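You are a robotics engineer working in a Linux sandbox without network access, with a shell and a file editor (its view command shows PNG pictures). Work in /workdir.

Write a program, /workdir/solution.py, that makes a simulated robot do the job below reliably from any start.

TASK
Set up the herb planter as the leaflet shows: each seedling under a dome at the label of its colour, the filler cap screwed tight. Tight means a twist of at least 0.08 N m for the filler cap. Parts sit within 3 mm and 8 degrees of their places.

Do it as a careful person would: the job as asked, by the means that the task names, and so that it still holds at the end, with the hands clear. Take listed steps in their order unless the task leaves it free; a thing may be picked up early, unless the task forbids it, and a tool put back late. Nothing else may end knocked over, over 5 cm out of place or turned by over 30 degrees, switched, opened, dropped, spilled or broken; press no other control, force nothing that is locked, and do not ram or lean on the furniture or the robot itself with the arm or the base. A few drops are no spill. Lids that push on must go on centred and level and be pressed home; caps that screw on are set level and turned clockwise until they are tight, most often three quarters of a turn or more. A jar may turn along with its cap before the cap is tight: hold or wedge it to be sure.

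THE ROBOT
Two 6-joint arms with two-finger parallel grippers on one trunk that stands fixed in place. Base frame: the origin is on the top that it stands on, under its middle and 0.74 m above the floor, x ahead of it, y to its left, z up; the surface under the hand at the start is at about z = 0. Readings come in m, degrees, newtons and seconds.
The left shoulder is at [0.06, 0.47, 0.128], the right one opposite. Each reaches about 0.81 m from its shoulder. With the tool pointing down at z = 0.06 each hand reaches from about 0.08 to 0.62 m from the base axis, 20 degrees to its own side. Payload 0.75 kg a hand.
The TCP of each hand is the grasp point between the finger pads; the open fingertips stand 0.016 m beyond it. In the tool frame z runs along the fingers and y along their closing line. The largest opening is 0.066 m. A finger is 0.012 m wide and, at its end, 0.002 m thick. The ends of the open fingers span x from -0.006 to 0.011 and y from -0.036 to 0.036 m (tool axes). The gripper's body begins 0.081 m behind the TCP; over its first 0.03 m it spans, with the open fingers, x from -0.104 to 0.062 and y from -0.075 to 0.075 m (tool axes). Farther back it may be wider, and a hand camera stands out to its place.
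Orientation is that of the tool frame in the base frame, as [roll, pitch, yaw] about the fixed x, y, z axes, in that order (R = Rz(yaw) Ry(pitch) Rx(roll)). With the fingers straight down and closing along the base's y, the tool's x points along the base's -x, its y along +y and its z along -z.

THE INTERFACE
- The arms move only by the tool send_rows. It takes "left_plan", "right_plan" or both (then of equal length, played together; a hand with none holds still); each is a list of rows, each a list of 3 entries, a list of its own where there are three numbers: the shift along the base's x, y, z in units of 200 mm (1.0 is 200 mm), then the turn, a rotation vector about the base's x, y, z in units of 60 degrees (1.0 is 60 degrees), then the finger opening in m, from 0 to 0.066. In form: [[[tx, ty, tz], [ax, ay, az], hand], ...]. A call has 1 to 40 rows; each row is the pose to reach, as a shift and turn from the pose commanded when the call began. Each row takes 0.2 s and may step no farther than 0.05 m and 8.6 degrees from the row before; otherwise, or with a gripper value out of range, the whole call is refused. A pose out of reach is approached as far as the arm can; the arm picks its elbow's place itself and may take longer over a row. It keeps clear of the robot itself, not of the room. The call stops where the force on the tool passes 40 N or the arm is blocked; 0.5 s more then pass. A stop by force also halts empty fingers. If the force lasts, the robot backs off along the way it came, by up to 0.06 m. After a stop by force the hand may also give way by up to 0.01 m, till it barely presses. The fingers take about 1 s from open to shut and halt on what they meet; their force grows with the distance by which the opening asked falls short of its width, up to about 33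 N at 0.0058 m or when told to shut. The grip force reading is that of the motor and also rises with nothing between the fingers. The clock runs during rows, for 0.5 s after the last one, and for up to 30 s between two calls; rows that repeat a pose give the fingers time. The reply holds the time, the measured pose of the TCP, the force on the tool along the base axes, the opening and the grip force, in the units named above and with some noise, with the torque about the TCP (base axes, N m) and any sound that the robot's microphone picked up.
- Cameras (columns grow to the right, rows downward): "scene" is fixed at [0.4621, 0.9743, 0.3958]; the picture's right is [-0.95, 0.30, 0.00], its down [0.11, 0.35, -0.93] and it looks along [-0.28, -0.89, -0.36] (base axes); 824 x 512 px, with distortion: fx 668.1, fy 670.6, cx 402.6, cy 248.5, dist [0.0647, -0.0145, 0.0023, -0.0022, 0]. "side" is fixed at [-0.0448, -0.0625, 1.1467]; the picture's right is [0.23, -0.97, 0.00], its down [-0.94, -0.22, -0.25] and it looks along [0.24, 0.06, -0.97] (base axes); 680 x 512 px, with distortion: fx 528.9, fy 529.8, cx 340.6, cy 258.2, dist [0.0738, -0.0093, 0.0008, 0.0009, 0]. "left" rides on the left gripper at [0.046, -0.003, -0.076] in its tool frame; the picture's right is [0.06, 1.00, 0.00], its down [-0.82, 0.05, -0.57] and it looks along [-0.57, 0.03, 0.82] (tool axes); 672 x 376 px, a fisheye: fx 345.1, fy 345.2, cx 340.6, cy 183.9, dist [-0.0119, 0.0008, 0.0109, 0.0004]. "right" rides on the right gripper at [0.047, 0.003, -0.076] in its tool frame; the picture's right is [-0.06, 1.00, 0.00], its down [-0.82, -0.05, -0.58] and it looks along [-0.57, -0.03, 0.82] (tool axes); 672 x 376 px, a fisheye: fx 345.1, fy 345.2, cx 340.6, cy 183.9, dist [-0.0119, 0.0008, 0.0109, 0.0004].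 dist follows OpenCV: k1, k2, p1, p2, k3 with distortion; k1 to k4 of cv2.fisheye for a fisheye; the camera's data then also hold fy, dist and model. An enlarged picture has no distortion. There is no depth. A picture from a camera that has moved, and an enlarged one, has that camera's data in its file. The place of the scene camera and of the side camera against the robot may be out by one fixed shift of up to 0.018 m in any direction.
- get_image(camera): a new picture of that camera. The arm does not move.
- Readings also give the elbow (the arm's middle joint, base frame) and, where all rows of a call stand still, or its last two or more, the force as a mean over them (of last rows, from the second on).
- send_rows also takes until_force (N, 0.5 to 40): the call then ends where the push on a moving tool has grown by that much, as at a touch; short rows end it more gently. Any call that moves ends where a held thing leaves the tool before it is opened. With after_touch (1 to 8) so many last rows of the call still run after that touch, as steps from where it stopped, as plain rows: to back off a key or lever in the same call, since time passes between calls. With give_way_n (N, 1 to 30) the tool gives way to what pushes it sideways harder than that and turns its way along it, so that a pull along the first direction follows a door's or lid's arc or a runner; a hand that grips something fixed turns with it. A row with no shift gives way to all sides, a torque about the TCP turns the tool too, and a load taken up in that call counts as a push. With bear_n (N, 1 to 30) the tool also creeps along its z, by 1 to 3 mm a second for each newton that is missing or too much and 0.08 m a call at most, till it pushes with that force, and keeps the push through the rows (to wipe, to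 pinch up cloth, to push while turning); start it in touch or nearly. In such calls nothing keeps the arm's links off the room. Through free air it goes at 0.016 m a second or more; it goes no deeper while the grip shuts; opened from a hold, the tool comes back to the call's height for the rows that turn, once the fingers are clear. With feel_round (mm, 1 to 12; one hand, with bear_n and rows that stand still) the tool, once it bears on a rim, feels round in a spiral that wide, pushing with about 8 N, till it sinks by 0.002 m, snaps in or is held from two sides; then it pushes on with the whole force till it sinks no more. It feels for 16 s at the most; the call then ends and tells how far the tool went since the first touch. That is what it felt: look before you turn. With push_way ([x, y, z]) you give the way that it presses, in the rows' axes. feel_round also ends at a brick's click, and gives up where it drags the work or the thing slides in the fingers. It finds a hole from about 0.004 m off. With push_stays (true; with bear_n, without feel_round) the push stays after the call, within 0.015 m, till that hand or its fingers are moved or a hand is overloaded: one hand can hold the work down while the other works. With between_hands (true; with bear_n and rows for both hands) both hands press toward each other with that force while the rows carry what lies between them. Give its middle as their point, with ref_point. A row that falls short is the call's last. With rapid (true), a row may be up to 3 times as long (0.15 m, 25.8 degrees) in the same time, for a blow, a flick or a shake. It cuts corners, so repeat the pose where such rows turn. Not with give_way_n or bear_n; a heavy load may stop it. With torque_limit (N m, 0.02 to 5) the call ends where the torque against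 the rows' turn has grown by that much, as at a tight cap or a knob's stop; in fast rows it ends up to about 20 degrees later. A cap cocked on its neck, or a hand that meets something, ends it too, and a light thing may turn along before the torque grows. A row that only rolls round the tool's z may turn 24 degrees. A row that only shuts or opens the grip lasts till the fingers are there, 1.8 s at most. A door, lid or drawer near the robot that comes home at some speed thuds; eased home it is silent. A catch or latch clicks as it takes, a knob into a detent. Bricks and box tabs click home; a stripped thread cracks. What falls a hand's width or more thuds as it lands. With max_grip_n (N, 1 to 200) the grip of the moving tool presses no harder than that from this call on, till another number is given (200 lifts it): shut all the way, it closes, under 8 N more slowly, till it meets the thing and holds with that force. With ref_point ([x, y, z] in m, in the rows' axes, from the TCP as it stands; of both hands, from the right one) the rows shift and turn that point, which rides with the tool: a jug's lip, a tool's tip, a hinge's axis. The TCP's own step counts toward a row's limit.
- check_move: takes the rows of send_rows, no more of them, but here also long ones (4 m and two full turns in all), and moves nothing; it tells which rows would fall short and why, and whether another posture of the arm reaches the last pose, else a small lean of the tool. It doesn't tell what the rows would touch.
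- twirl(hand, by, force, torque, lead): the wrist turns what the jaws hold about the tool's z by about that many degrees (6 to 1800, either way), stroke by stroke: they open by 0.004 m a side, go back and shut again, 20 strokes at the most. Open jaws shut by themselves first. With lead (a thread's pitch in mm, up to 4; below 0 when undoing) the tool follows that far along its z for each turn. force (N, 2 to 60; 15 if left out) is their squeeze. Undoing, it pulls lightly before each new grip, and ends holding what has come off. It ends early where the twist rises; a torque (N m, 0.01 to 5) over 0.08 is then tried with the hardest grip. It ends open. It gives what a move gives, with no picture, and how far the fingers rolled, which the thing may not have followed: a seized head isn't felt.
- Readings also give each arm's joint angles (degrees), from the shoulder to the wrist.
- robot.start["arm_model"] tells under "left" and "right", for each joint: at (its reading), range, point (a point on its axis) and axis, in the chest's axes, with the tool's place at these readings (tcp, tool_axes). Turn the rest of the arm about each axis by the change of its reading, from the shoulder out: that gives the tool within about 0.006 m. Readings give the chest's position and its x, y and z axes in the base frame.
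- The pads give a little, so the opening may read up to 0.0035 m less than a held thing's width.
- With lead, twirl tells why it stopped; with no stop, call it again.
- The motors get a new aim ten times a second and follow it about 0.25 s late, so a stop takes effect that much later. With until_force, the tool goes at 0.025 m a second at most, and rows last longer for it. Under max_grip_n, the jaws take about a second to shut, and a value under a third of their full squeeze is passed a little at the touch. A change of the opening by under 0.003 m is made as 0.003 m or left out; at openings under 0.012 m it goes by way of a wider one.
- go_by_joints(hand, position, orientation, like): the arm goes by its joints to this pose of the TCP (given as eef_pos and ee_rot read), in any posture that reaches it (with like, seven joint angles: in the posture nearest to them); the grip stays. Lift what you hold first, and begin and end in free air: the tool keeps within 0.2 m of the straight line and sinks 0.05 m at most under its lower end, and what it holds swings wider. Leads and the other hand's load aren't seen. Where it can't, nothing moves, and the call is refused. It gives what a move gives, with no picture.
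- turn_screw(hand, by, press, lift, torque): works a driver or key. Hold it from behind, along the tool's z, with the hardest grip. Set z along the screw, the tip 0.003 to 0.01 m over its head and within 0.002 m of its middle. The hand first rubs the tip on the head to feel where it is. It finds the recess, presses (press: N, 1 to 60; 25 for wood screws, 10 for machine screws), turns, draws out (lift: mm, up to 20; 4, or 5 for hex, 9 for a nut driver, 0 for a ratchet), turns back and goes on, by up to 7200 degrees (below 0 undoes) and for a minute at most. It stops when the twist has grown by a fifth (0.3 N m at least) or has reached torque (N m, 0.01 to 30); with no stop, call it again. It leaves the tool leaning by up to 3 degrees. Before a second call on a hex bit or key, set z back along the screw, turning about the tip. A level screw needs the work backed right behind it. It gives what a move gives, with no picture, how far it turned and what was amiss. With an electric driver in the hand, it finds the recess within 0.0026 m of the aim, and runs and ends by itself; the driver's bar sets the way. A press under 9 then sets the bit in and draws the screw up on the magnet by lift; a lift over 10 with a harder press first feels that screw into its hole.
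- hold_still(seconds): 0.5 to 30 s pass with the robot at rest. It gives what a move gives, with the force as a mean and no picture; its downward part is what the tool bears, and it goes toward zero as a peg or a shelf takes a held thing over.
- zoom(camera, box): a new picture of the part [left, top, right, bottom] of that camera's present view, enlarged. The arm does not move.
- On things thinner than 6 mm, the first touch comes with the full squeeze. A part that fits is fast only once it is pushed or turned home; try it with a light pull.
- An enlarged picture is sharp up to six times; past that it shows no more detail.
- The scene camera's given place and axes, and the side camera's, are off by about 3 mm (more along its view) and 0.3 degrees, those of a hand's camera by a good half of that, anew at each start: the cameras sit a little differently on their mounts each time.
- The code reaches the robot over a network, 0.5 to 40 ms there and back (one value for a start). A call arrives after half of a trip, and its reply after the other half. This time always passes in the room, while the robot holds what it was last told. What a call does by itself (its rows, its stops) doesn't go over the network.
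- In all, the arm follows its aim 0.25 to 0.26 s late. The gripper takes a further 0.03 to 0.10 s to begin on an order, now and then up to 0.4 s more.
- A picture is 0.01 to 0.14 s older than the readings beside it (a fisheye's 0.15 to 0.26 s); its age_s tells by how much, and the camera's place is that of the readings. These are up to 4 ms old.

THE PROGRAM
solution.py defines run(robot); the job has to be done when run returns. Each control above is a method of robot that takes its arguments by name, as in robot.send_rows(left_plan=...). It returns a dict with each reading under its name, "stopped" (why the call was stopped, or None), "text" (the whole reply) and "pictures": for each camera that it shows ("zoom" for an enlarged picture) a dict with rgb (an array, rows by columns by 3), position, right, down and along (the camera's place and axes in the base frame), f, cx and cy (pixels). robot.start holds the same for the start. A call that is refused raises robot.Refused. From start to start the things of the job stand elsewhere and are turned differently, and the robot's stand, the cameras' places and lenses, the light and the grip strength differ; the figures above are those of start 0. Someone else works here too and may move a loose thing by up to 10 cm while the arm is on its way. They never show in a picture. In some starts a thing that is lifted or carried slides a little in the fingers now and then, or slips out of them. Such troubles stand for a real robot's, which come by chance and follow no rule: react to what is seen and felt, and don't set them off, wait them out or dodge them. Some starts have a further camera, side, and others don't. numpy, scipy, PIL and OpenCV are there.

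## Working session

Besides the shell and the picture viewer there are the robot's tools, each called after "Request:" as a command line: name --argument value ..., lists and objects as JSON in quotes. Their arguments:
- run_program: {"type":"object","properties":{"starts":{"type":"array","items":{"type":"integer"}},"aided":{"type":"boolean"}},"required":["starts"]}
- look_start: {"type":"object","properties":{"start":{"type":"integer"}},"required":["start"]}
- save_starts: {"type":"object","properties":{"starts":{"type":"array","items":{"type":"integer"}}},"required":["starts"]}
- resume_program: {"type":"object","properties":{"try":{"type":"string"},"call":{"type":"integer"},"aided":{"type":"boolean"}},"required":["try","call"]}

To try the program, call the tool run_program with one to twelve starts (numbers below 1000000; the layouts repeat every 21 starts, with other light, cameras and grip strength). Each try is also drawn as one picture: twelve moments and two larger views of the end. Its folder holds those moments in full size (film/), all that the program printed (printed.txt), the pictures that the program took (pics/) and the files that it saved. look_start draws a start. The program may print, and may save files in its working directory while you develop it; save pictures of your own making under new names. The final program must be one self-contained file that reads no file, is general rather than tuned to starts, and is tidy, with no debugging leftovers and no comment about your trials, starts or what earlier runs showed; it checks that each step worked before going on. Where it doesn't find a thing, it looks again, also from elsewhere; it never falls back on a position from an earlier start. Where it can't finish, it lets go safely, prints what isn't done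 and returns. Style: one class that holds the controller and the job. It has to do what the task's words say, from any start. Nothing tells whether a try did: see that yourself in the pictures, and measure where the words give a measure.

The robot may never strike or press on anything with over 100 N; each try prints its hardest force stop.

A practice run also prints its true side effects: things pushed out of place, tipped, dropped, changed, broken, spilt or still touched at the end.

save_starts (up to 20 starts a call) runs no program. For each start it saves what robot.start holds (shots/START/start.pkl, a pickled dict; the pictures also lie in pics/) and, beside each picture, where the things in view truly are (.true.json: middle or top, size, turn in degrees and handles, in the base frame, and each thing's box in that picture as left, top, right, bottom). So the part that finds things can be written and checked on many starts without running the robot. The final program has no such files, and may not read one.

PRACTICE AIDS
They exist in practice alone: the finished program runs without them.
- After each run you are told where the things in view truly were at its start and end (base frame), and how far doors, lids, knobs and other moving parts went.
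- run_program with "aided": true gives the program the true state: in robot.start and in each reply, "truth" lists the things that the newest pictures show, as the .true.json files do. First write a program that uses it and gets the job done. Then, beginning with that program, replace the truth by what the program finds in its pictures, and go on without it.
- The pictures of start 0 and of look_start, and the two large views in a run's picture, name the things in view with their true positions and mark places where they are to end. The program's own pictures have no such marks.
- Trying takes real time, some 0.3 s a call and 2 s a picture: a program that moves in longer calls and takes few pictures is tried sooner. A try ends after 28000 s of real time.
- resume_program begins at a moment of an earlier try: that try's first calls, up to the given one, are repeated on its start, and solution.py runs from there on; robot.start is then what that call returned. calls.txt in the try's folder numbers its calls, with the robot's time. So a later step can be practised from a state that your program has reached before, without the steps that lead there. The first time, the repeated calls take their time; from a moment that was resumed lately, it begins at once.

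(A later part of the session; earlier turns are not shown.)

```bash
cd /workdir && python3 build.py && python3 exp/lint.py; awk 'length>120' solution.py | wc -l; cat src/a_geom.py src/b_parts.py
```

```text
2197 lines
unused def __init__
[] ['y\n\ndef unit(v):\n    v =', 's\n\ndef project(lens, po', ')\n\n# ------------------']
0
"""Sets up the herb planter, guided by the two hand cameras."""
import cv2
import numpy as np
from scipy.spatial import ConvexHull
from scipy.spatial.transform import Rotation

MM = 1e-3
DEG = np.pi / 180
UP = np.array([0.0, 0.0, 1.0])


# ------------------------------------------------------------------ geometry

def unit(v):
    v = np.asarray(v, float)
    return v / (np.linalg.norm(v, axis=-1, keepdims=True) + 1e-12)


def skew(w):
    return np.array([[0, -w[2], w[1]], [w[2], 0, -w[0]], [-w[1], w[0], 0]], float)


def rot(w):
    """Rotation matrix of a rotation vector."""
    angle = np.sqrt(w[0] ** 2 + w[1] ** 2 + w[2] ** 2)
    if angle < 1e-12:
        return np.eye(3)
    k = skew(w) / angle
    return np.eye(3) + np.sin(angle) * k + (1 - np.cos(angle)) * k @ k


def rotvec(R):
    return Rotation.from_matrix(R).as_rotvec()


def frame(p=(0, 0, 0), R=None, yaw=0.0):
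    T = np.eye(4)
    T[:3, :3] = rot(UP * yaw) if R is None else R
    T[:3, 3] = p
    return T


def inv(T):
    return frame(-T[:3, :3].T @ T[:3, 3], T[:3, :3].T)


def apply(T, points):
    return np.asarray(points, float) @ T[:3, :3].T + T[:3, 3]


def step(d):
    """Frame of a small motion (shift, rotation vector)."""
    return frame(d[:3], rot(d[3:]))


def motion(A, B):
    """The small motion, in A's axes, that takes frame A to frame B."""
    D = inv(A) @ B
    return np.r_[D[:3, 3], rotvec(D[:3, :3])]


def adjoint(T):
    """Maps a small motion of frame T from its own axes to those of its parent."""
    R = T[:3, :3]
    return np.block([[R, skew(T[:3, 3]) @ R], [np.zeros((3, 3)), R]])


def moved(T, shift):
    return frame(T[:3, 3] + shift, T[:3, :3])


def heading(T):
    return np.arctan2(T[1, 0], T[0, 0])


def tilt(T):
    return np.arccos(np.clip(T[2, 2], -1, 1))


def wrap(angle, period=2 * np.pi):
    return (angle + period / 2) % period - period / 2


def tool_axes(yaw, lean=0.0):
    """Fingers down, the camera looking along yaw, the fingertips leaning that way by lean."""
    return rot(UP * yaw) @ rot([0, -lean, 0]) @ np.diag([-1.0, 1.0, -1.0])


def spread(shift, turn):
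    """Covariance of a pose from its standard deviations in mm and degrees."""
    return np.diag(np.r_[np.broadcast_to(shift, 3) * MM, np.broadcast_to(turn, 3) * DEG] ** 2)


def centred(cov, point, axes):
    """A covariance that holds about a point and along some axes of a frame, for that frame itself."""
    A = adjoint(frame(point, axes))
    return A @ cov @ A.T


# ------------------------------------------------------------------ cameras

def project(lens, points):
    """Pixels of points given in the camera's axes."""
    x, y, z = points[..., 0], points[..., 1], points[..., 2]
    if lens.get("model") == "fisheye":
        r = np.hypot(x, y) + 1e-12
        a = np.arctan2(r, z)
        k, a2 = lens["dist"], np.minimum(a, 1.3) ** 2
        s = a * (1 + a2 * (k[0] + a2 * (k[1] + a2 * (k[2] + a2 * k[3])))) / r
        x, y = x * s, y * s
    else:
        z = np.maximum(z, 1e-3)
        x, y = x / z, y / z
        if lens.get("model") == "radial":
            k1, k2, p1, p2, k3 = lens["dist"]
            r2 = np.minimum(x * x + y * y, 1.0)
            s = 1 + r2 * (k1 + r2 * (k2 + r2 * k3))
            x, y = (x * s + 2 * p1 * x * y + p2 * (r2 + 2 * x * x),
                    y * s + 2 * p2 * x * y + p1 * (r2 + 2 * y * y))
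    return np.stack([lens["f"] * x + lens["cx"], lens.get("fy", lens["f"]) * y + lens["cy"]], -1)


def rays(lens, pixels):
    """Unit directions, in the camera's axes, of pixels."""
    pixels = np.asarray(pixels, float)
    scale = np.array([lens["f"], lens.get("fy", lens["f"])])
    xy = (pixels - [lens["cx"], lens["cy"]]) / scale
    for _ in range(5):
        r = np.linalg.norm(xy, axis=-1, keepdims=True) + 1e-12
        if lens.get("model") == "fisheye":
            d = np.concatenate([xy / r * np.sin(r), np.cos(r)], -1)
        else:
            d = unit(np.concatenate([xy, np.ones_like(r)], -1))
        xy = xy + (pixels - project(lens, d)) / scale
    return d


def camera_frame(picture):
    axes = np.array([picture["right"], picture["down"], picture["along"]], float).T
    return frame(picture["position"], Rotation.from_matrix(axes).as_matrix())


# ------------------------------------------------------------------ the parts' shapes (mm)

# Colour as log red/green and log blue/green (mean, mean, spread, spread), then its range of brightness.
COLOURS = {
    "none": (9, 9, 1, 1, 0, 0),
    "mirror": (0, 0, 9, 9, 0, 255),
    "table": (-0.13, -0.38, 0.06, 0.11, 20, 255),
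    "white": (0.04, -0.12, 0.07, 0.11, 70, 255),
    "wood": (0.24, -0.62, 0.11, 0.2, 30, 255),
    "black": (0.0, -0.06, 0.07, 0.11, 0, 105),
    "blue": (-0.8, 0.55, 0.55, 0.3, 20, 255),
    "red": (1.25, -0.2, 0.5, 0.35, 25, 255),
    "cork": (0.35, -0.45, 0.16, 0.2, 40, 255),
    "soil": (0.33, -0.25, 0.16, 0.18, 12, 135),
    "green": (-0.85, -0.7, 0.36, 0.35, 22, 255),
    "purple": (0.42, 0.5, 0.28, 0.33, 18, 255),
    "yellow": (0.22, -1.6, 0.16, 0.55, 30, 255),
    "glass": (-0.15, -0.2, 0.08, 0.08, 35, 255),
}
COLOUR_ID = {name: k for k, name in enumerate(COLOURS)}
HERBS = ("green", "purple", "yellow")
TABLE = np.array([(-0.06, -0.66), (0.72, 0.65)])  # the corners of the ground that is searched (m)
HOLES = ((-85, -12), (0, -12), (85, -12))
STEM_HOLE, NECK, SOCKET = (124, 39), (-126, 41), (0, 44)


def solid(points, colour, hides_own=True):
    """A convex piece, as planes; it hides what lies behind it and is an obstacle."""
    points = np.asarray(points, float) * MM
    planes = np.unique(ConvexHull(points).equations.round(6), axis=0)
    middle = (points.min(0) + points.max(0)) / 2
    return dict(planes=planes, colour=colour, hides_own=hides_own, middle=middle, points=points,
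                radius=np.linalg.norm(points - middle, axis=1).max())


def block(x, y, z, colour, hides_own=True):
    return solid([(a, b, c) for a in x for b in y for c in z], colour, hides_own)


def drum(profile, colour, at=(0, 0), hides_own=True):
    turn = np.arange(16) * np.pi / 8
    return solid([(at[0] + r * np.cos(a), at[1] + r * np.sin(a), z) for r, z in profile for a in turn],
                 colour, hides_own)


def edge(points, tangent, face_a, face_b, spacing, rounding=0.0, crease=False):
    """Samples of an edge between two faces, each given as (normal, colour, width). The tangent runs with
    face a on its left. A crease shows by shading alone, face a being the brighter."""
    n = len(points)
    return dict(P=np.asarray(points, float) * MM, D=np.broadcast_to(unit(tangent), (n, 3)),
                A=np.broadcast_to(unit(face_a[0]), (n, 3)), B=np.broadcast_to(unit(face_b[0]), (n, 3)),
                a=np.full(n, COLOUR_ID[face_a[1]]), b=np.full(n, COLOUR_ID[face_b[1]]),
                width_a=np.full(n, face_a[2] * MM), width_b=np.full(n, face_b[2] * MM),
                spacing=np.full(n, spacing * MM), rounding=np.full(n, rounding * MM), crease=np.full(n, crease))


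def line(start, end, face_a, face_b, spacing=1.5, rounding=0.0, crease=False):
    start, end = np.array(start, float), np.array(end, float)
    length, tangent, trim = np.linalg.norm(end - start), unit(end - start), 1.0 + rounding
    along = np.linspace(trim, length - trim, max(2, int((length - 2 * trim) / spacing + 1.37)))
    return edge(start + along[:, None] * tangent, tangent, face_a, face_b, spacing, rounding, crease)


def sides(x, y):
    """Start, end and outward normal of a rectangle's sides, anticlockwise."""
    corners = np.array([(x[0], y[0], 0), (x[1], y[0], 0), (x[1], y[1], 0), (x[0], y[1], 0)], float)
    return [(p, q, unit(np.cross(q - p, UP))) for p, q in zip(corners, np.roll(corners, -1, 0))]


def box_edges(x, y, z, colour, crease=False, **options):
    edges, height = [], z[1] - z[0]
    for p, q, out in sides(x, y):
        top, bottom = UP * z[1], UP * z[0]
        edges += [line(p + top, q + top, (UP, colour, 50), (out, colour, height), crease=crease, **options),
                  line(p + bottom, q + bottom, (out, colour, height), (-UP, colour, 50), **options),
                  line(p + bottom, p + top, (np.cross(out, UP), colour, 50), (out, colour, 50), **options)]
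    return edges


def mouth_edges(x, y, z, colour, **options):
    """The edges of a rectangular opening in a top face."""
    return [line(q + UP * z, p + UP * z, (UP, colour, 50), (-out, colour, 50), crease=True, **options)
            for p, q, out in sides(x, y)]


def lathe(profile, at=(0, 0), spacing=1.5, skip=(), creases=()):
    """Edges and flanks of a turned shape. Its profile (r, z, colour of the stretch that follows, and any
    rounding) runs up the outside and down the inside; skip and creases are indices of its points."""
    at = np.array([at[0], at[1], 0.0])
    stretch = [np.subtract(q[:2], p[:2]) for p, q in zip(profile, profile[1:])]
    edges, flanks = [], []
    for k, (r, z, colour, *rounding) in enumerate(profile[:-1]):
        r1, z1 = profile[k + 1][:2]
        if z1 > z + 1 and colour != "none":
            flanks.append(dict(at=at * MM, ends=np.array([[r, z], [r1, z1]]) * MM, colour=COLOUR_ID[colour],
                               spacing=spacing * MM))
        if k == 0 or k in skip:
            continue
        turn = np.linspace(0, 2 * np.pi, int(2 * np.pi * r / spacing), endpoint=False)
        out = np.stack([np.cos(turn), np.sin(turn), 0 * turn], 1)
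        after, before = [(out * stretch[j][1] - UP * stretch[j][0], profile[j][2], np.linalg.norm(stretch[j]))
                         for j in (k, k - 1)]
        way, faces = (1, (after, before)) if stretch[k][1] > -1 else (-1, (before, after))
        edges.append(edge(at + out * r + UP * z, way * np.cross(UP, out), *faces, spacing, sum(rounding), k in creases))
    return edges, flanks


def skin(piece, spacing):
    """Points all over a solid's surface."""
    low, high = piece["points"].min(0), piece["points"].max(0)
    axes = [np.linspace(a, b, int((b - a) / (spacing * MM) + 1.9)) for a, b in zip(low, high)]
    grid = np.stack(np.meshgrid(*axes), -1).reshape(-1, 3)
    heights = grid @ piece["planes"][:, :3].T + piece["planes"][:, 3]
    height, face = heights.max(1), heights.argmax(1)
    points = (grid - piece["planes"][face, :3] * height[:, None])[np.abs(height) < 0.5 * spacing * MM]
    inside = (points @ piece["planes"][:, :3].T + piece["planes"][:, 3]).max(1) < 0.3 * MM
    return np.vstack([piece["points"], points[inside]])


def shape(solids, edges=(), turned=(), spacing=14):
    edges = list(edges) + [e for ring, _ in turned for e in ring]
    for piece in solids:
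        piece["skin"] = skin(piece, spacing)
    points = np.vstack([piece["skin"] for piece in solids])
    points = points[np.unique((points / (0.25 * spacing * MM)).round(), axis=0, return_index=True)[1]]
    low, high = points.min(0), points.max(0)
    return dict(solids=solids, flanks=[f for _, flanks in turned for f in flanks], points=points, low=low, high=high,
                colours={name for name, k in COLOUR_ID.items() if any((e["a"] == k).any() for e in edges)},
                corners=points[ConvexHull(points).vertices], middle=(low + high) / 2,
                radius=np.linalg.norm(points - (low + high) / 2, axis=1).max(),
                edges={key: np.concatenate([e[key] for e in edges]) for key in edges[0]} if edges else None)


def tank_shape():
    solids = [block((-150, 150), y, (0, 70), "white") for y in ((-65, -61), (61, 65))]
    solids += [block(x, (-65, 65), (0, 70), "white") for x in ((-150, -146), (146, 150))]
    solids.append(block((-150, 150), (-65, 65), (0, 4), "white"))
    edges = []
    for p, q, out in sides((-150, 150), (-65, 65)):
        p, q = p + unit(q - p) * 7, q - unit(q - p) * 7
        edges += [line(p + 70 * UP, q + 70 * UP, (UP, "white", 50), (out, "white", 70), 3.0, 2.0),
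                  line(p, q, (out, "mirror", 70), (-UP, "mirror", 50), 3.0, 4.4)]
    return shape(solids, edges, spacing=30)


def sleeve_shape():
    profile = [(16, 4, "none"), (16, 34, "mirror"), (12.8, 34, "mirror"), (12.8, 4, "none")]
    return shape([drum([(16, 4), (16, 34)], "white")], [], [lathe(profile, spacing=1.0, skip=(1,), creases=(2,))])


def deck_shape(labels=()):
    board, socket = ((-150, 150), (-65, 65), (6.4, 14)), ((-17, 17), (31, 57), (14, 42))
    solids = [block(*board, "wood", hides_own=False), block(*socket, "white"),
              drum([(12.4, 14), (12.4, 24)], "white", NECK)]
    edges = box_edges(*board, "wood", crease=True, spacing=2.5, rounding=0.8)
    edges += box_edges(*socket, "white", rounding=0.9) + mouth_edges((-10.2, 10.2), (37.8, 50.2), 40.5, "white")
    for (x, _), herb in zip(HOLES, labels):
        edges += [line(p + 14.2 * UP, q + 14.2 * UP, (UP, herb, 15), (UP, "wood", 15), spacing=2.0)
                  for p, q, _ in sides((x - 26, x + 26), (-61, -46))]
    turned = [lathe([(40, 14, "wood"), (23.4, 14, "wood", 1.0), (23.4, 6.4, "wood"), (40, 6.4, "none")], at, 2.0)
              for at in HOLES]
    turned.append(lathe([(20, 14, "wood"), (5.5, 14, "wood", 1.0), (5.5, 6, "none")], STEM_HOLE, 1.0, creases=(1,)))
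    turned.append(lathe([(12.4, 14, "white"), (12.4, 24.2, "white", 1.2), (8.7, 24.2, "white"), (8.7, 14, "none")],
                        NECK, 1.0, creases=(2,)))
    return shape(solids, edges, turned)


def float_shape():
    profile = [(0, 0, "cork"), (11.8, 0, "cork", 1.0), (11.8, 18, "cork", 0.8), (3.9, 18, "red"), (3.9, 84.5, "red"),
               (2, 89, "red"), (0, 89, "none")]
    return shape([drum([(12, 0), (12, 18)], "cork"), drum([(4, 18), (4, 84.5), (2, 89)], "red")], [],
                 [lathe(profile, spacing=1.0, skip=(4,))])


def cap_shape():
    profile = [(13.4, 12, "blue"), (13.4, 0, "blue"), (16.6, 0, "blue"), (16.6, 16, "blue", 1.6), (0, 16, "none")]
    return shape([drum([(16.8, 0), (16.8, 16)], "blue")], [], [lathe(profile, spacing=1.0, creases=(1,))])


def cup_shape():
    profile = [(0, 0), (17.5, 0), (23, 36), (28.9, 36), (28.9, 39), (25.7, 39), (25.7, 45.5), (23.7, 48), (21, 48),
               (21, 30)]
    solids = [drum(profile[a:b], "black") for a, b in ((1, 3), (3, 5), (5, 8))]
    return shape(solids, [], [lathe([(r, z, "black") for r, z in profile], skip=(6,), creases=(8,))])


def seedling_shape(herb):
    solids = [drum([(13.4, 0), (19.1, 39.7), (19.1, 53)], "soil"), drum([(4, 53), (15, 64), (15, 73), (6, 79)], "none")]
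    profile = [(0, 0, "soil"), (13.4, 0, "soil"), (19.1, 39.7, herb), (19.1, 53, "soil"), (0, 53, "none")]
    return shape(solids, [], [lathe(profile, spacing=1.0)])


def dome_shape():
    glass = [(28.7, 0), (28.7, 40.5), (26.5, 49), (20, 55), (7, 56.5)]
    knob = [(0, 56.5, "white"), (7, 56.5, "white"), (7, 69, "white", 1.7), (0, 69, "none")]
    return shape([drum(glass, "glass", hides_own=False), drum([(7, 56.5), (7, 69)], "white")], [],
                 [lathe([(r, z, "mirror") for r, z in [(0, 0)] + glass]), lathe(knob, spacing=0.8)])


def post_shape():
    """A bright metal bar, chamfered at its ends; it shows the same either way up."""
    x, y, edges = (-10, 10), (-6, 6), []
    for (p, q, out), (r, s, _) in zip(sides(x, y), sides((-8.6, 8.6), (-4.6, 4.6))):
        flank, chamfer = (out, "mirror", 150), (out + UP, "mirror", 2)
        edges += [line(p + 158.6 * UP, q + 158.6 * UP, (out + UP, "mirror", 9), flank, 1.0, crease=True),
                  line(r + 160 * UP, s + 160 * UP, (UP, "mirror", 9), chamfer, 1.0, crease=True),
                  line(p + 1.4 * UP, q + 1.4 * UP, flank, (out - UP, "mirror", 9), 1.0, crease=True),
                  line(p + 1.4 * UP, p + 158.6 * UP, (np.cross(out, UP), "mirror", 12), (out, "mirror", 12), 2.0,
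                       crease=True)]
    hull = [(a * k, b * m, z) for k in (1, -1) for m in (1, -1)
            for a, b, z in ((8.6, 4.6, 0), (10, 6, 1.4), (10, 6, 158.6), (8.6, 4.6, 160))]
    return shape([solid(hull, "mirror")], edges)


def hood_shape():
    boxes = [(((-17, 17), (-13, 13), (0, 30)), 1.1), (((-12, 12), (-40, -13), (0.4, 13.7)), 1.7),
             (((-115, 115), (-72, -40), (0.4, 18)), 3.9)]
    return shape([block(*size, "white") for size, _ in boxes],
                 [e for size, rounding in boxes for e in box_edges(*size, "white", rounding=rounding)])


def holder_shape(size, colour):
    return shape([block(*size, colour)], box_edges(*size, colour, spacing=2.0, rounding=1.2))


def leaflet_shape():
    corners = np.array([(-212, 0, 0), (212, 0, 0), (212, 170, 243), (-212, 170, 243)], float)
    front = np.cross(corners[1] - corners[0], corners[3] - corners[0])
    edges = [line(p, q, (front, "white", 50), (-front + np.cross(q - p, front) / 400, "white", 1), 4.0)
             for p, q in zip(corners[[3, 0, 1]], corners[:3])]
    return shape([solid([*corners, (-212, 170, 0), (212, 170, 0)], "white")], edges, spacing=40)


def finger_shape(side):
    """One finger, its inner tip edge in the plane y = 0 of the tool."""
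    sections = (((-2, 9), (0, 2), 17), ((-9, 14), (1, 11), -5), ((-19, 22), (3, 23), -34), ((-22, 32), (5, 33), -55),
                ((-22, 32), (6, 33), -80))
    hull = [(x, side * y, z) for xs, ys, z in sections for x in xs for y in ys]
    return shape([solid(hull, "black", hides_own=False)], spacing=16)


def tips_shape():
    """The outline of the open fingertips as the hand's own camera sees it."""
    corners = np.array([(13, 44, -5), (8.7, 34, 17), (8.7, 33, 17), (-1.5, 33, 17), (-8.1, 34.5, -5)])
    ends = [(corners[k], corners[k + 1]) for k in (0, 2, 3)]
    ends += [(q * [1, -1, 1], p * [1, -1, 1]) for p, q in ends]
    return shape([block((-20, 20), (-20, 20), (-120, -100), "black")],
                 [line(p, q, (-UP, "black", 500), (UP, "black", 500), 1.2) for p, q in ends])


SHAPES = {"tank": tank_shape(), "sleeve": sleeve_shape(), "deck": deck_shape(), "float": float_shape(),
          "cap": cap_shape(), "cup": cup_shape(), "dome": dome_shape(), "post": post_shape(), "hood": hood_shape(),
          "stand": holder_shape(((-35, 35), (-35, 35), (0, 28)), "wood"),
          "tray": holder_shape(((-110, 110), (-25, 25), (0, 24)), "black"),
          "leaflet": leaflet_shape(), **{herb: seedling_shape(herb) for herb in HERBS}}
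FINGERS, TIPS = [finger_shape(1), finger_shape(-1)], tips_shape()
PALM = shape([block((-24, 32), (-75, 75), (-112, -81), "black"), block((32, 65), (-23, 23), (-150, -66), "black"),
              block((-104, -24), (-26, 26), (-150, -90), "black"), block((-38, 38), (-38, 38), (-225, -112), "black")],
             spacing=22)
LINK = shape([block((-20, 320), (-40, 40), (-35, 35), "black")], spacing=45)
ARM_BASE = shape([drum([(108, 0), (108, 10)], "black"), drum([(70, 10), (70, 80)], "black"),
                  drum([(50, 80), (50, 190)], "black"), block((-190, -50), (-50, 50), (0, 70), "black")], spacing=40)
WALLS = shape([block((750, 800), (-800, 900), (0, 900), "white"), block((-300, 800), (-770, -720), (0, 900), "white")],
              spacing=500)
MAST = shape([drum([(48, 0), (48, 45)], "black"), drum([(36, 45), (36, 95)], "black"),
              solid([(x + dx, y, z) for x, z in ((0, 90), (-200, 700)) for dx in (-22, 22) for y in (-22, 22)],
                    "black")], spacing=40)
```

```bash
cd /workdir && cat src/c_vision.py src/d_arm.py
```

```text
# ------------------------------------------------------------------ seeing

TABLE_RGB = np.array([96.6, 110.0, 75.2])
COLOUR_TABLE = np.array(list(COLOURS.values()), np.float32)
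MIRROR = COLOUR_ID["mirror"]


def table_gain(rgb):
    """The gain for each channel that gives the table its nominal colour, or None without enough table."""
    pixels = cv2.blur(rgb, (5, 5))[::4, ::4].reshape(-1, 3).astype(float)
    red, blue = np.log((pixels[:, [0, 2]] + 2) / (pixels[:, [1]] + 2)).T
    table = (red < 0.02) & (red > -0.3) & (blue > -0.6) & (red + blue < -0.4) & (pixels[:, 1] > 45)
    return TABLE_RGB / np.median(pixels[table], axis=0) if table.mean() > 0.08 else None


def likeness(rgb, colour, glare):
    """How well pixels match a colour (0 to 1); colour is an id, or ids that broadcast against them. From the
    level glare on, a channel is overexposed and tells less."""
    red, blue, red_spread, blue_spread, dark, bright = np.moveaxis(COLOUR_TABLE[colour], -1, 0)
    log, level = np.log(rgb + 4), np.maximum(np.maximum(rgb[..., 0], rgb[..., 1]), rgb[..., 2])
    grain = (2.5 / (level + 4)) ** 2 + 0.02 * (rgb > glare).any(-1)
    d = ((log[..., 0] - log[..., 1] - red) ** 2 / (red_spread ** 2 + grain)
         + (log[..., 2] - log[..., 1] - blue) ** 2 / (blue_spread ** 2 + grain))
    not_darker = np.clip((level - dark) / (0.3 * dark + 1) + 0.5 + (dark == 0), 0, 1)
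    not_brighter = np.clip((bright - level) / (0.4 * bright + 1) + 0.5 + 9 * (bright > 250), 0, 1)
    return not_darker * not_brighter / (1 + (d / 2) ** 2)


def colour_map(view, colour):
    if colour not in view["maps"]:
        smooth = cv2.GaussianBlur(view["rgb"], (0, 0), 0.8)
        view["maps"][colour] = likeness(smooth, colour, view["glare"]).astype(np.float32)
    return view["maps"][colour]


def sample(image, pixels):
    pixels = pixels.astype(np.float32)
    return cv2.remap(image, pixels[..., 0], pixels[..., 1], cv2.INTER_LINEAR, borderMode=cv2.BORDER_REPLICATE)


def entry(piece, eye, points, margin):
    """Where the lines from eye through points enter a solid (1 at the point itself, inf for a miss)."""
    normals, offsets = piece["planes"][:, :3], piece["planes"][:, 3]
    height = normals @ eye + offsets - margin
    rate = (points - eye) @ normals.T
    t = -height / np.where(np.abs(rate) < 1e-12, 1e-12, rate)
    enter, leave = np.where(rate < 0, t, 0).max(1), np.where(rate >= 0, t, np.inf).min(1)
    return np.where(enter < leave, enter, np.inf)


def contour(model, eye, focal):
    """The edge samples that face the eye: the sharp corner's points, the points that show, tangents, the colours
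    on their left and right, and the length that each stands for (less where another edge is close)."""
    e = model["edges"]
    distance = np.linalg.norm(eye - e["P"], axis=1)
    seen_a, seen_b = [((eye - e["P"]) * e[normal]).sum(1) * e[width] * focal / distance ** 2
                      for normal, width in (("A", "width_a"), ("B", "width_b"))]
    convex = (np.cross(e["A"], e["B"]) * e["D"]).sum(1) > -1e-6
    a_only, b_only = convex & (seen_a > 0.3) & (seen_b <= 0.3), convex & (seen_b > 0.3) & (seen_a <= 0.3)
    both = (seen_a > 1) & (seen_b > 1) & ((e["a"] != e["b"]) | e["crease"])
    left = np.where(b_only, e["b"], e["a"])
    keep = (a_only | b_only | both) & (left > 0)
    e = {key: values[keep] for key, values in e.items()}
    seen_a, seen_b, b_only, both, left = [values[keep] for values in (seen_a, seen_b, b_only, both, left)]
    narrowest = np.where(both, np.minimum(seen_a, seen_b), np.maximum(seen_a, seen_b))
    length = e["spacing"] * np.where((narrowest < 3) & (left != COLOUR_ID["black"]), 0.2, 1.0)
    length *= np.where(both & (e["rounding"] > 0), 0.4, 1.0)
    tangent = np.where(b_only[:, None], -e["D"], e["D"])
    bulge = np.where(both[:, None], unit(e["A"] + e["B"]), unit(np.cross(tangent, eye - e["P"])))
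    corner = (e["A"] + e["B"]) / (1 + (e["A"] * e["B"]).sum(1, keepdims=True))
    out = [(e["P"], e["P"] + e["rounding"][:, None] * (bulge - corner), tangent, left,
            np.where(both | e["crease"] & (e["rounding"] == 0), e["b"], 0), length)]
    for flank in model["flanks"]:
        (r0, z0), (r1, z1) = flank["ends"]
        slope, (x, y, z) = (r1 - r0) / (z1 - z0), eye - flank["at"]
        cosine = (r0 + slope * (z - z0)) / (np.hypot(x, y) + 1e-9)
        n = int(np.hypot(r1 - r0, z1 - z0) / flank["spacing"] + 0.63) + 1
        for side in (1, -1) if abs(cosine) < 0.97 else ():
            angle = np.arctan2(y, x) + side * np.arccos(cosine)
            ends = flank["at"] + np.outer([r0, r1], [np.cos(angle), np.sin(angle), 0]) + np.outer([z0, z1], UP)
            points = ends[0] + np.outer((np.arange(n) + 0.5) / n, ends[1] - ends[0])
            out.append((points, points, np.tile(side * unit(ends[1] - ends[0]), (n, 1)), np.full(n, flank["colour"]),
                        np.zeros(n, int), np.full(n, flank["spacing"])))
    return [np.concatenate(part) for part in zip(*out)]


def visible_edges(view, model, pose, others):
    """The model's edge samples that show in a view. pose and the others' poses are in the camera's axes."""
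    eye, lens = inv(pose)[:3, 3], view["lens"]
    samples = contour(model, eye, lens["f"] / view["blur"])
    X = apply(pose, samples[1])
    uv = project(lens, X)
    keep = (X[:, 2] > 0.02) & (uv > 4).all(1) & (uv < np.array(view["rgb"].shape[1::-1]) - 5).all(1)
    corner, P, D, inner, outer, spacing, X, uv = [values[keep] for values in (*samples, X, uv)]
    distance = np.linalg.norm(X, axis=1)
    beside = corner + unit(np.cross(D, eye - P)) * (distance * 2.0 / lens["f"])[:, None]
    keep = np.ones(len(P), bool)
    for piece in model["solids"]:
        if piece["hides_own"]:
            keep &= entry(piece, eye, corner, -0.5 * MM) > 1 - 2.5 * MM / distance
    hidden = spacing[~keep].sum()
    behind, behind_colour = np.full(len(P), np.inf), np.zeros(len(P), int)
    for other, other_pose in [(model, pose)] + others:
        into = inv(other_pose) @ pose
        start, ends = apply(into, eye), apply(into, beside)
        sight = unit(ends - start)
        for piece in other["solids"]:
            to_piece = piece["middle"] - start
            miss = to_piece @ to_piece - np.maximum(sight @ to_piece, 0) ** 2
            near = np.flatnonzero(keep & (miss < (piece["radius"] + 3 * MM) ** 2))
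            if not len(near) or (other is model and not piece["hides_own"]):
                continue
            t = entry(piece, start, ends[near], 0.0)
            closer = t < behind[near]
            behind[near[closer]], behind_colour[near[closer]] = t[closer], COLOUR_ID[piece["colour"]]
            if other_pose is not pose:
                keep[near] &= entry(piece, start, apply(into, P[near]), 1.0 * MM) > 1 - 4 * MM / distance[near]
    keep &= (outer > 0) | (behind_colour != inner)
    along = (project(lens, apply(pose, P + D * 1e-4)) - uv) / 1e-4
    normal = unit(along)[:, ::-1] * [-1, 1]
    weight = np.minimum(np.linalg.norm(along, axis=1) * spacing / (4 * view["blur"]), 1.0)
    return dict(P=P[keep], normal=normal[keep], inner=inner[keep], outer=outer[keep], weight=weight[keep],
                shown=spacing[keep].sum() / (samples[5].sum() - hidden + 1e-9))


def linearise(lens, pose, P):
    """Pixels of a model's points and their change with a small motion of the model."""
    X = apply(pose, P)
    uv = project(lens, X)
    by_shift = np.stack([(project(lens, X + pose[:3, k] * 1e-5) - uv) / 1e-5 for k in range(3)], -1)
    return uv, np.concatenate([by_shift, np.cross(P[:, None, :], by_shift)], -1)


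def outline_score(view, at, normal, inner, gap):
    """For each row of pixels in at, how well the edge samples there part their colours from the rest."""
    score = 0
    for colour in np.unique(inner):
        k = inner == colour
        image = view["rgb"] if colour == MIRROR else colour_map(view, colour)
        contrast = sample(image, at[:, k] - normal[k] * gap) - sample(image, at[:, k] + normal[k] * gap)
        score = score + (np.minimum(np.abs(contrast).sum(-1) / 40, 1) if colour == MIRROR else contrast).sum(1)
    return score


def rough_fit(view, edges, pose, cov):
    """The motion within cov that best lays the edges on their colours, by a search that narrows."""
    rng = np.random.default_rng(0)
    outline = np.flatnonzero((edges["inner"] != edges["outer"]) | (edges["inner"] == MIRROR))
    if len(outline) < 8:
        return np.zeros(6)
    pick = rng.choice(outline, 100, p=edges["weight"][outline] / edges["weight"][outline].sum())
    uv, J = linearise(view["lens"], pose, edges["P"][pick])
    values, axes = np.linalg.eigh(cov)
    root = axes * np.sqrt(np.maximum(values, 0))
    J = J @ root
    reach, size = np.sqrt((J ** 2).sum((1, 2)).mean()), np.sqrt(uv.var(0).sum())
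    best, scale = np.zeros(6), 1.2
    while reach * scale > 1.5 * view["blur"]:
        draws = best + rng.standard_normal((int(np.clip(60 * reach * scale, 300, 1500)), 6)) * scale
        draws[0] = best
        at = uv + (draws @ J.reshape(-1, 6).T).reshape(len(draws), -1, 2)
        gap = np.clip(reach * scale / 4, 1.5, max(1.5, size / 5))
        score = outline_score(view, at, edges["normal"][pick], edges["inner"][pick], gap) - 0.5 * (draws ** 2).sum(1)
        best, scale = draws[score.argmax()], scale * 0.55
    return root @ best


def match_edges(view, edges, uv, reach):
    """For each sample, the offset along its normal of the best edge of its colours, and that edge's quality."""
    offsets = np.arange(-np.ceil(reach) - 3, np.ceil(reach) + 3.1, 0.5)
    normal = edges["normal"]
    at = uv[:, None] + normal[:, None] * offsets[None, :, None]
    along = (normal[:, ::-1] * [1, -1])[:, None]
    rgb = (sample(view["rgb"], at) + sample(view["rgb"], at + along) + sample(view["rgb"], at - along)) / 3
    inner, outer = [likeness(rgb, edges[side][:, None], view["glare"]) for side in ("inner", "outer")]
    change = np.linalg.norm(rgb[:, 4:] - rgb[:, :-4], axis=-1)[:, 3:-3]
    gate = np.maximum(inner[:, :-10] - inner[:, 10:], 0)
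    gate *= np.where(edges["outer"][:, None] > 0, outer[:, 10:], 1)
    darker = 1 - rgb[:, 10:].sum(-1) / (rgb[:, :-10].sum(-1) + 1)
    gate = np.where((edges["outer"] == edges["inner"])[:, None], inner[:, :-10] * np.clip(4 * darker, 0, 1), gate)
    gate = np.where((edges["inner"] == MIRROR)[:, None], 1.0, gate)
    offsets = offsets[5:-5]
    peak = np.zeros_like(change, bool)
    peak[:, 1:-1] = (change[:, 1:-1] >= change[:, :-2]) & (change[:, 1:-1] > change[:, 2:])
    quality = peak * np.minimum(change / 18, 1) * np.minimum(gate * 2, 1)
    k = np.clip((quality * change ** 0.3 * np.exp(-0.5 * (offsets / reach) ** 2)).argmax(1), 1, len(offsets) - 2)
    n = np.arange(len(k))
    before, top, after = change[n, k - 1], change[n, k], change[n, k + 1]
    fine = np.clip(0.25 * (after - before) / np.maximum(2 * top - before - after, 1e-6), -0.5, 0.5)
    return offsets[k] + fine, quality[n, k]


def fit(view, model, pose, cov, others=()):
    """Fits a model, expected at pose within cov, to a view. Returns the fitted pose, the picture's information
    about it (matrix and vector), the share of its outline that shows, the length of the edges that are due, the
    share of these that were found (less if those of one direction are not), their length, and the length of
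    those that pin it in its weakest direction."""
    others = list(others)
    edges = visible_edges(view, model, pose, others)
    if edges["weight"].sum() < 4:
        return None
    d = rough_fit(view, edges, pose, cov)
    prior = np.linalg.inv(cov + spread(0.01, 0.01))
    blur = view["blur"]
    for reach in (6 * blur, 3 * blur, 1.8 * blur):
        edges = visible_edges(view, model, pose @ step(d), others)
        if edges["weight"].sum() < 4:
            return None
        uv, J = linearise(view["lens"], pose @ step(d), edges["P"])
        offset, quality = match_edges(view, edges, uv, reach)
        J = np.einsum("ni,nij->nj", edges["normal"], J)
        target = offset + J @ d
        for width in np.array([0.8, 0.6, 0.45, 0.4, 0.4]) * reach:
            w = edges["weight"] * quality / (1 + ((target - J @ d) / width) ** 2) ** 2 / (0.5 * blur) ** 2
            info, vector = (J.T * w) @ J, (J.T * w) @ target
            d = np.linalg.solve(info + prior, vector)
    found = edges["weight"] * (quality > 0.25) * (np.abs(target - J @ d) < 1.2 * blur)
    ways = unit(J[:, :2])
    held, due = [(ways.T * w) @ ways + 2 * np.eye(2) for w in (found, edges["weight"])]
    share = min(found.sum() / edges["weight"].sum(), 2 * np.linalg.eigvals(np.linalg.solve(due, held)).real.min())
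    return dict(pose=pose @ step(d), info=info, vector=vector, shown=edges["shown"], due=edges["weight"].sum(),
                share=share, length=found.sum(), pinned=np.linalg.eigvalsh(held)[0] - 2)


# ------------------------------------------------------------------ the arms

HANDS = ("left", "right")
OTHER = dict(zip(HANDS, HANDS[::-1]))
SIDE = dict(left=1, right=-1)
UPPER_ARM, FOREARM, HAND_LENGTH, ELBOW_SET = 0.30594, 0.3, 0.1998, 11.31 * DEG
FLANGE = frame([HAND_LENGTH, 0, 0], [[0, 0, 1], [0, 1, 0], [-1, 0, 0]])
JOINT_LOW = np.array([-150, -95, 33, -100, 14, -169]) * DEG
JOINT_HIGH = np.array([150, 66, 168, 100, 121, 169]) * DEG
# How far each joint's reading may be from the truth: a fixed part, a part that grows with its load, and its play.
JOINT_ERROR = np.array([1.5, 1.5, 1.5, 4, 4, 4,
                        0.01, 0.3, 0.3, 0.3, 0.3, 0.01,
                        0.04, 0.05, 0.05, 0.08, 0.08, 0.08]) * DEG
# How far a joint's command must lead it to bear its load, and further to turn it: fixed, and for a unit of load.
SAG = np.array([[0, 0, -0.35, 0, 0, 0], [0, 0.79, 0, 1.0, 0.5, 0]]) * DEG
FRICTION = np.array([[0.15, 0.37, 0.42, 0.1, 0.15, 0.15], [0, 0.4, 0, 0.27, 0.6, 0]]) * DEG
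LEAD_ERROR = np.array([0.03, 0.15, 0.12, 0.05, 0.08, 0.03, 0.05, 0.1, 0.08, 0.05, 0.06, 0.05]) * DEG
EASE_OFF = np.array([0, 0.8, 0.6, 0, 0, 0])  # the share of that further lead that is taken back against creep
SWING = np.array([0.5, 0.4, 0.35, 0.15, 0.2, 0.1])  # about how far the hand goes for a radian of each joint
RELAY_COST = 1.5
WIDE_OPEN = 0.066
SIGHT = 20 * DEG  # from the fingers' direction to the middle of what the hand's camera sees past them


def joint(axis, angle, ahead=0.0):
    """Frames that stand ahead along x and are turned about one axis."""
    T = np.tile(frame([ahead, 0, 0]), np.shape(angle) + (1, 1))
    i, j = (axis + 1) % 3, (axis + 2) % 3
    T[..., i, i] = T[..., j, j] = np.cos(angle)
    T[..., j, i], T[..., i, j] = np.sin(angle), -np.sin(angle)
    return T


def links(q):
    """The frames after each joint and that of the tool, from the shoulder, for one posture or an array."""
    q = np.moveaxis(q, -1, 0)
    frames = [joint(2, q[0])]
    for turn in (joint(1, q[1] + ELBOW_SET - np.pi / 2), joint(1, q[2] - ELBOW_SET, UPPER_ARM), joint(0, q[3], FOREARM),
                 joint(1, q[4]), joint(0, q[5]), FLANGE):
        frames.append(frames[-1] @ turn)
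    return frames


def forward(q):
    """The tool's frame, and its motion (in its own axes) for each joint's turn."""
    *frames, T = links(q)
    axes = np.array([F[:3, k] for F, k in zip(frames, (2, 1, 1, 0, 1, 0))])
    arms = T[:3, 3] - np.array(frames)[:, :3, 3]
    return T, np.hstack([np.cross(axes, arms) @ T[:3, :3], axes @ T[:3, :3]]).T


def inverse(T):
    """The joint angles, elbow up, for one tool frame or an array; out of reach the elbow is straight."""
    x, y, z = np.moveaxis(T[..., :3, 3] - HAND_LENGTH * T[..., :3, 2], -1, 0)
    waist, r = np.arctan2(y, x), np.hypot(x, y)
    bend = np.arccos(np.clip((r * r + z * z - UPPER_ARM ** 2 - FOREARM ** 2) / (2 * UPPER_ARM * FOREARM), -1, 1))
    upper = np.arctan2(r, z) - np.arctan2(FOREARM * np.sin(bend), UPPER_ARM + FOREARM * np.cos(bend))
    forearm = (joint(2, waist) @ joint(1, upper + bend - np.pi / 2))[..., :3, :3]
    M = np.swapaxes(forearm, -1, -2) @ T[..., :3, :3] @ FLANGE[:3, :3].T
    return np.stack([waist, upper - ELBOW_SET, bend + ELBOW_SET, np.arctan2(M[..., 1, 0], -M[..., 2, 0]),
                     np.arccos(np.clip(M[..., 0, 0], -1, 1)), np.arctan2(M[..., 0, 1], M[..., 0, 2])], -1)


def strain(q):
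    """A cost that grows as a joint nears the end of its range, and is infinite past it."""
    room = np.minimum(q - JOINT_LOW, JOINT_HIGH - q) / (np.array([10, 10, 27, 20, 10, 12]) * DEG)
    return np.where(room > 0, np.maximum(1 - room, 0) ** 2 * [1, 1, 2, 1, 1, 1], np.inf).sum(-1)


def leverage(q):
    """Each joint's load from the arm's weight, as a lever in units of 0.3 m."""
    T, J = forward(q)
    lever = T[2, :3] @ (J[:3] + np.cross(J[3:].T, [0, 0, -0.092]).T) / 0.3
    lever[1] -= UPPER_ARM * np.sin(q[1] + ELBOW_SET)
    return lever


def raised(q, height, radius):
    """The posture with the hand turned as in q, its wrist at least that high and at most that far out."""
    T = links(q)[-1]
    wrist = T[:3, 3] - HAND_LENGTH * T[:3, 2]
    z, r = max(wrist[2], height), np.hypot(*wrist[:2])
    radius = min(r, radius, np.sqrt(max(0.58 ** 2 - z * z, 0.04)))
    return np.clip(inverse(moved(T, np.r_[wrist[:2] * radius / r, z] - wrist)), JOINT_LOW, JOINT_HIGH)


def finger_frames(opening):
    return [(finger, frame([0, side * opening / 2, 0])) for finger, side in zip(FINGERS, (1, -1))]


def hand_points(opening):
    return np.vstack([PALM["points"]] + [apply(T, finger["points"]) for finger, T in finger_frames(opening)])


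def carried(frames, points):
    """Points that ride on each of an array of frames."""
    return np.swapaxes(frames[..., :3, :3] @ points.T + frames[..., :3, 3:], -1, -2)


def gaps(points, obstacles, enough=0.04):
    """For each row of points, its least distance (up to enough) to each obstacle (shape, frame) and to the walls."""
    flat = points.reshape(-1, 3)
    least = np.full(points.shape[:-2] + (len(obstacles) + 1,), enough)
    least[..., -1] = np.minimum(points[..., 1] + 0.71, 0.74 - points[..., 0]).min(-1)
    low, high = flat.min(0) - enough, flat.max(0) + enough
    for k, (model, T) in enumerate(obstacles):
        extent = apply(T, model["corners"])
        lowest, highest = extent.min(0), extent.max(0)
        if (lowest > high).any() or (highest < low).any():
            continue
        near = np.flatnonzero(flat[:, 2] < highest[2] + enough)
        near = near[((flat[near] > lowest - enough) & (flat[near] < highest + enough)).all(1)]
        if len(near):
            local, distance = apply(inv(T), flat[near]), np.full(len(flat), enough)
            distance[near] = np.min([(local @ piece["planes"][:, :3].T + piece["planes"][:, 3]).max(1)
                                     for piece in model["solids"]], 0)
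            least[..., k] = distance.reshape(points.shape[:-1]).min(-1)
    return np.minimum(least, enough)


def clearance(points, obstacles):
    return gaps(points, obstacles).min(-1)


def crowding(room, least, plenty):
    """A cost that grows from plenty of room and is infinite under the least."""
    return np.where(room < least, np.inf, np.maximum(1 - room / plenty, 0) ** 2)


def headroom(points, obstacles):
    """The clearance of each row of points, also over the table."""
    return np.minimum(clearance(points, obstacles), points[..., 2].min(-1))


def eased(steps):
    """The shares of a way, starting and ending gently, with none longer than one in that many steps."""
    t = np.linspace(0, 1, int(1.5 * steps) + 2)[1:]
    return t * t * (3 - 2 * t)


def read_frame(reading, hand):
    return frame(reading[hand + "_eef_pos"],
                 Rotation.from_euler("xyz", reading[hand + "_ee_rot"], degrees=True).as_matrix())
```

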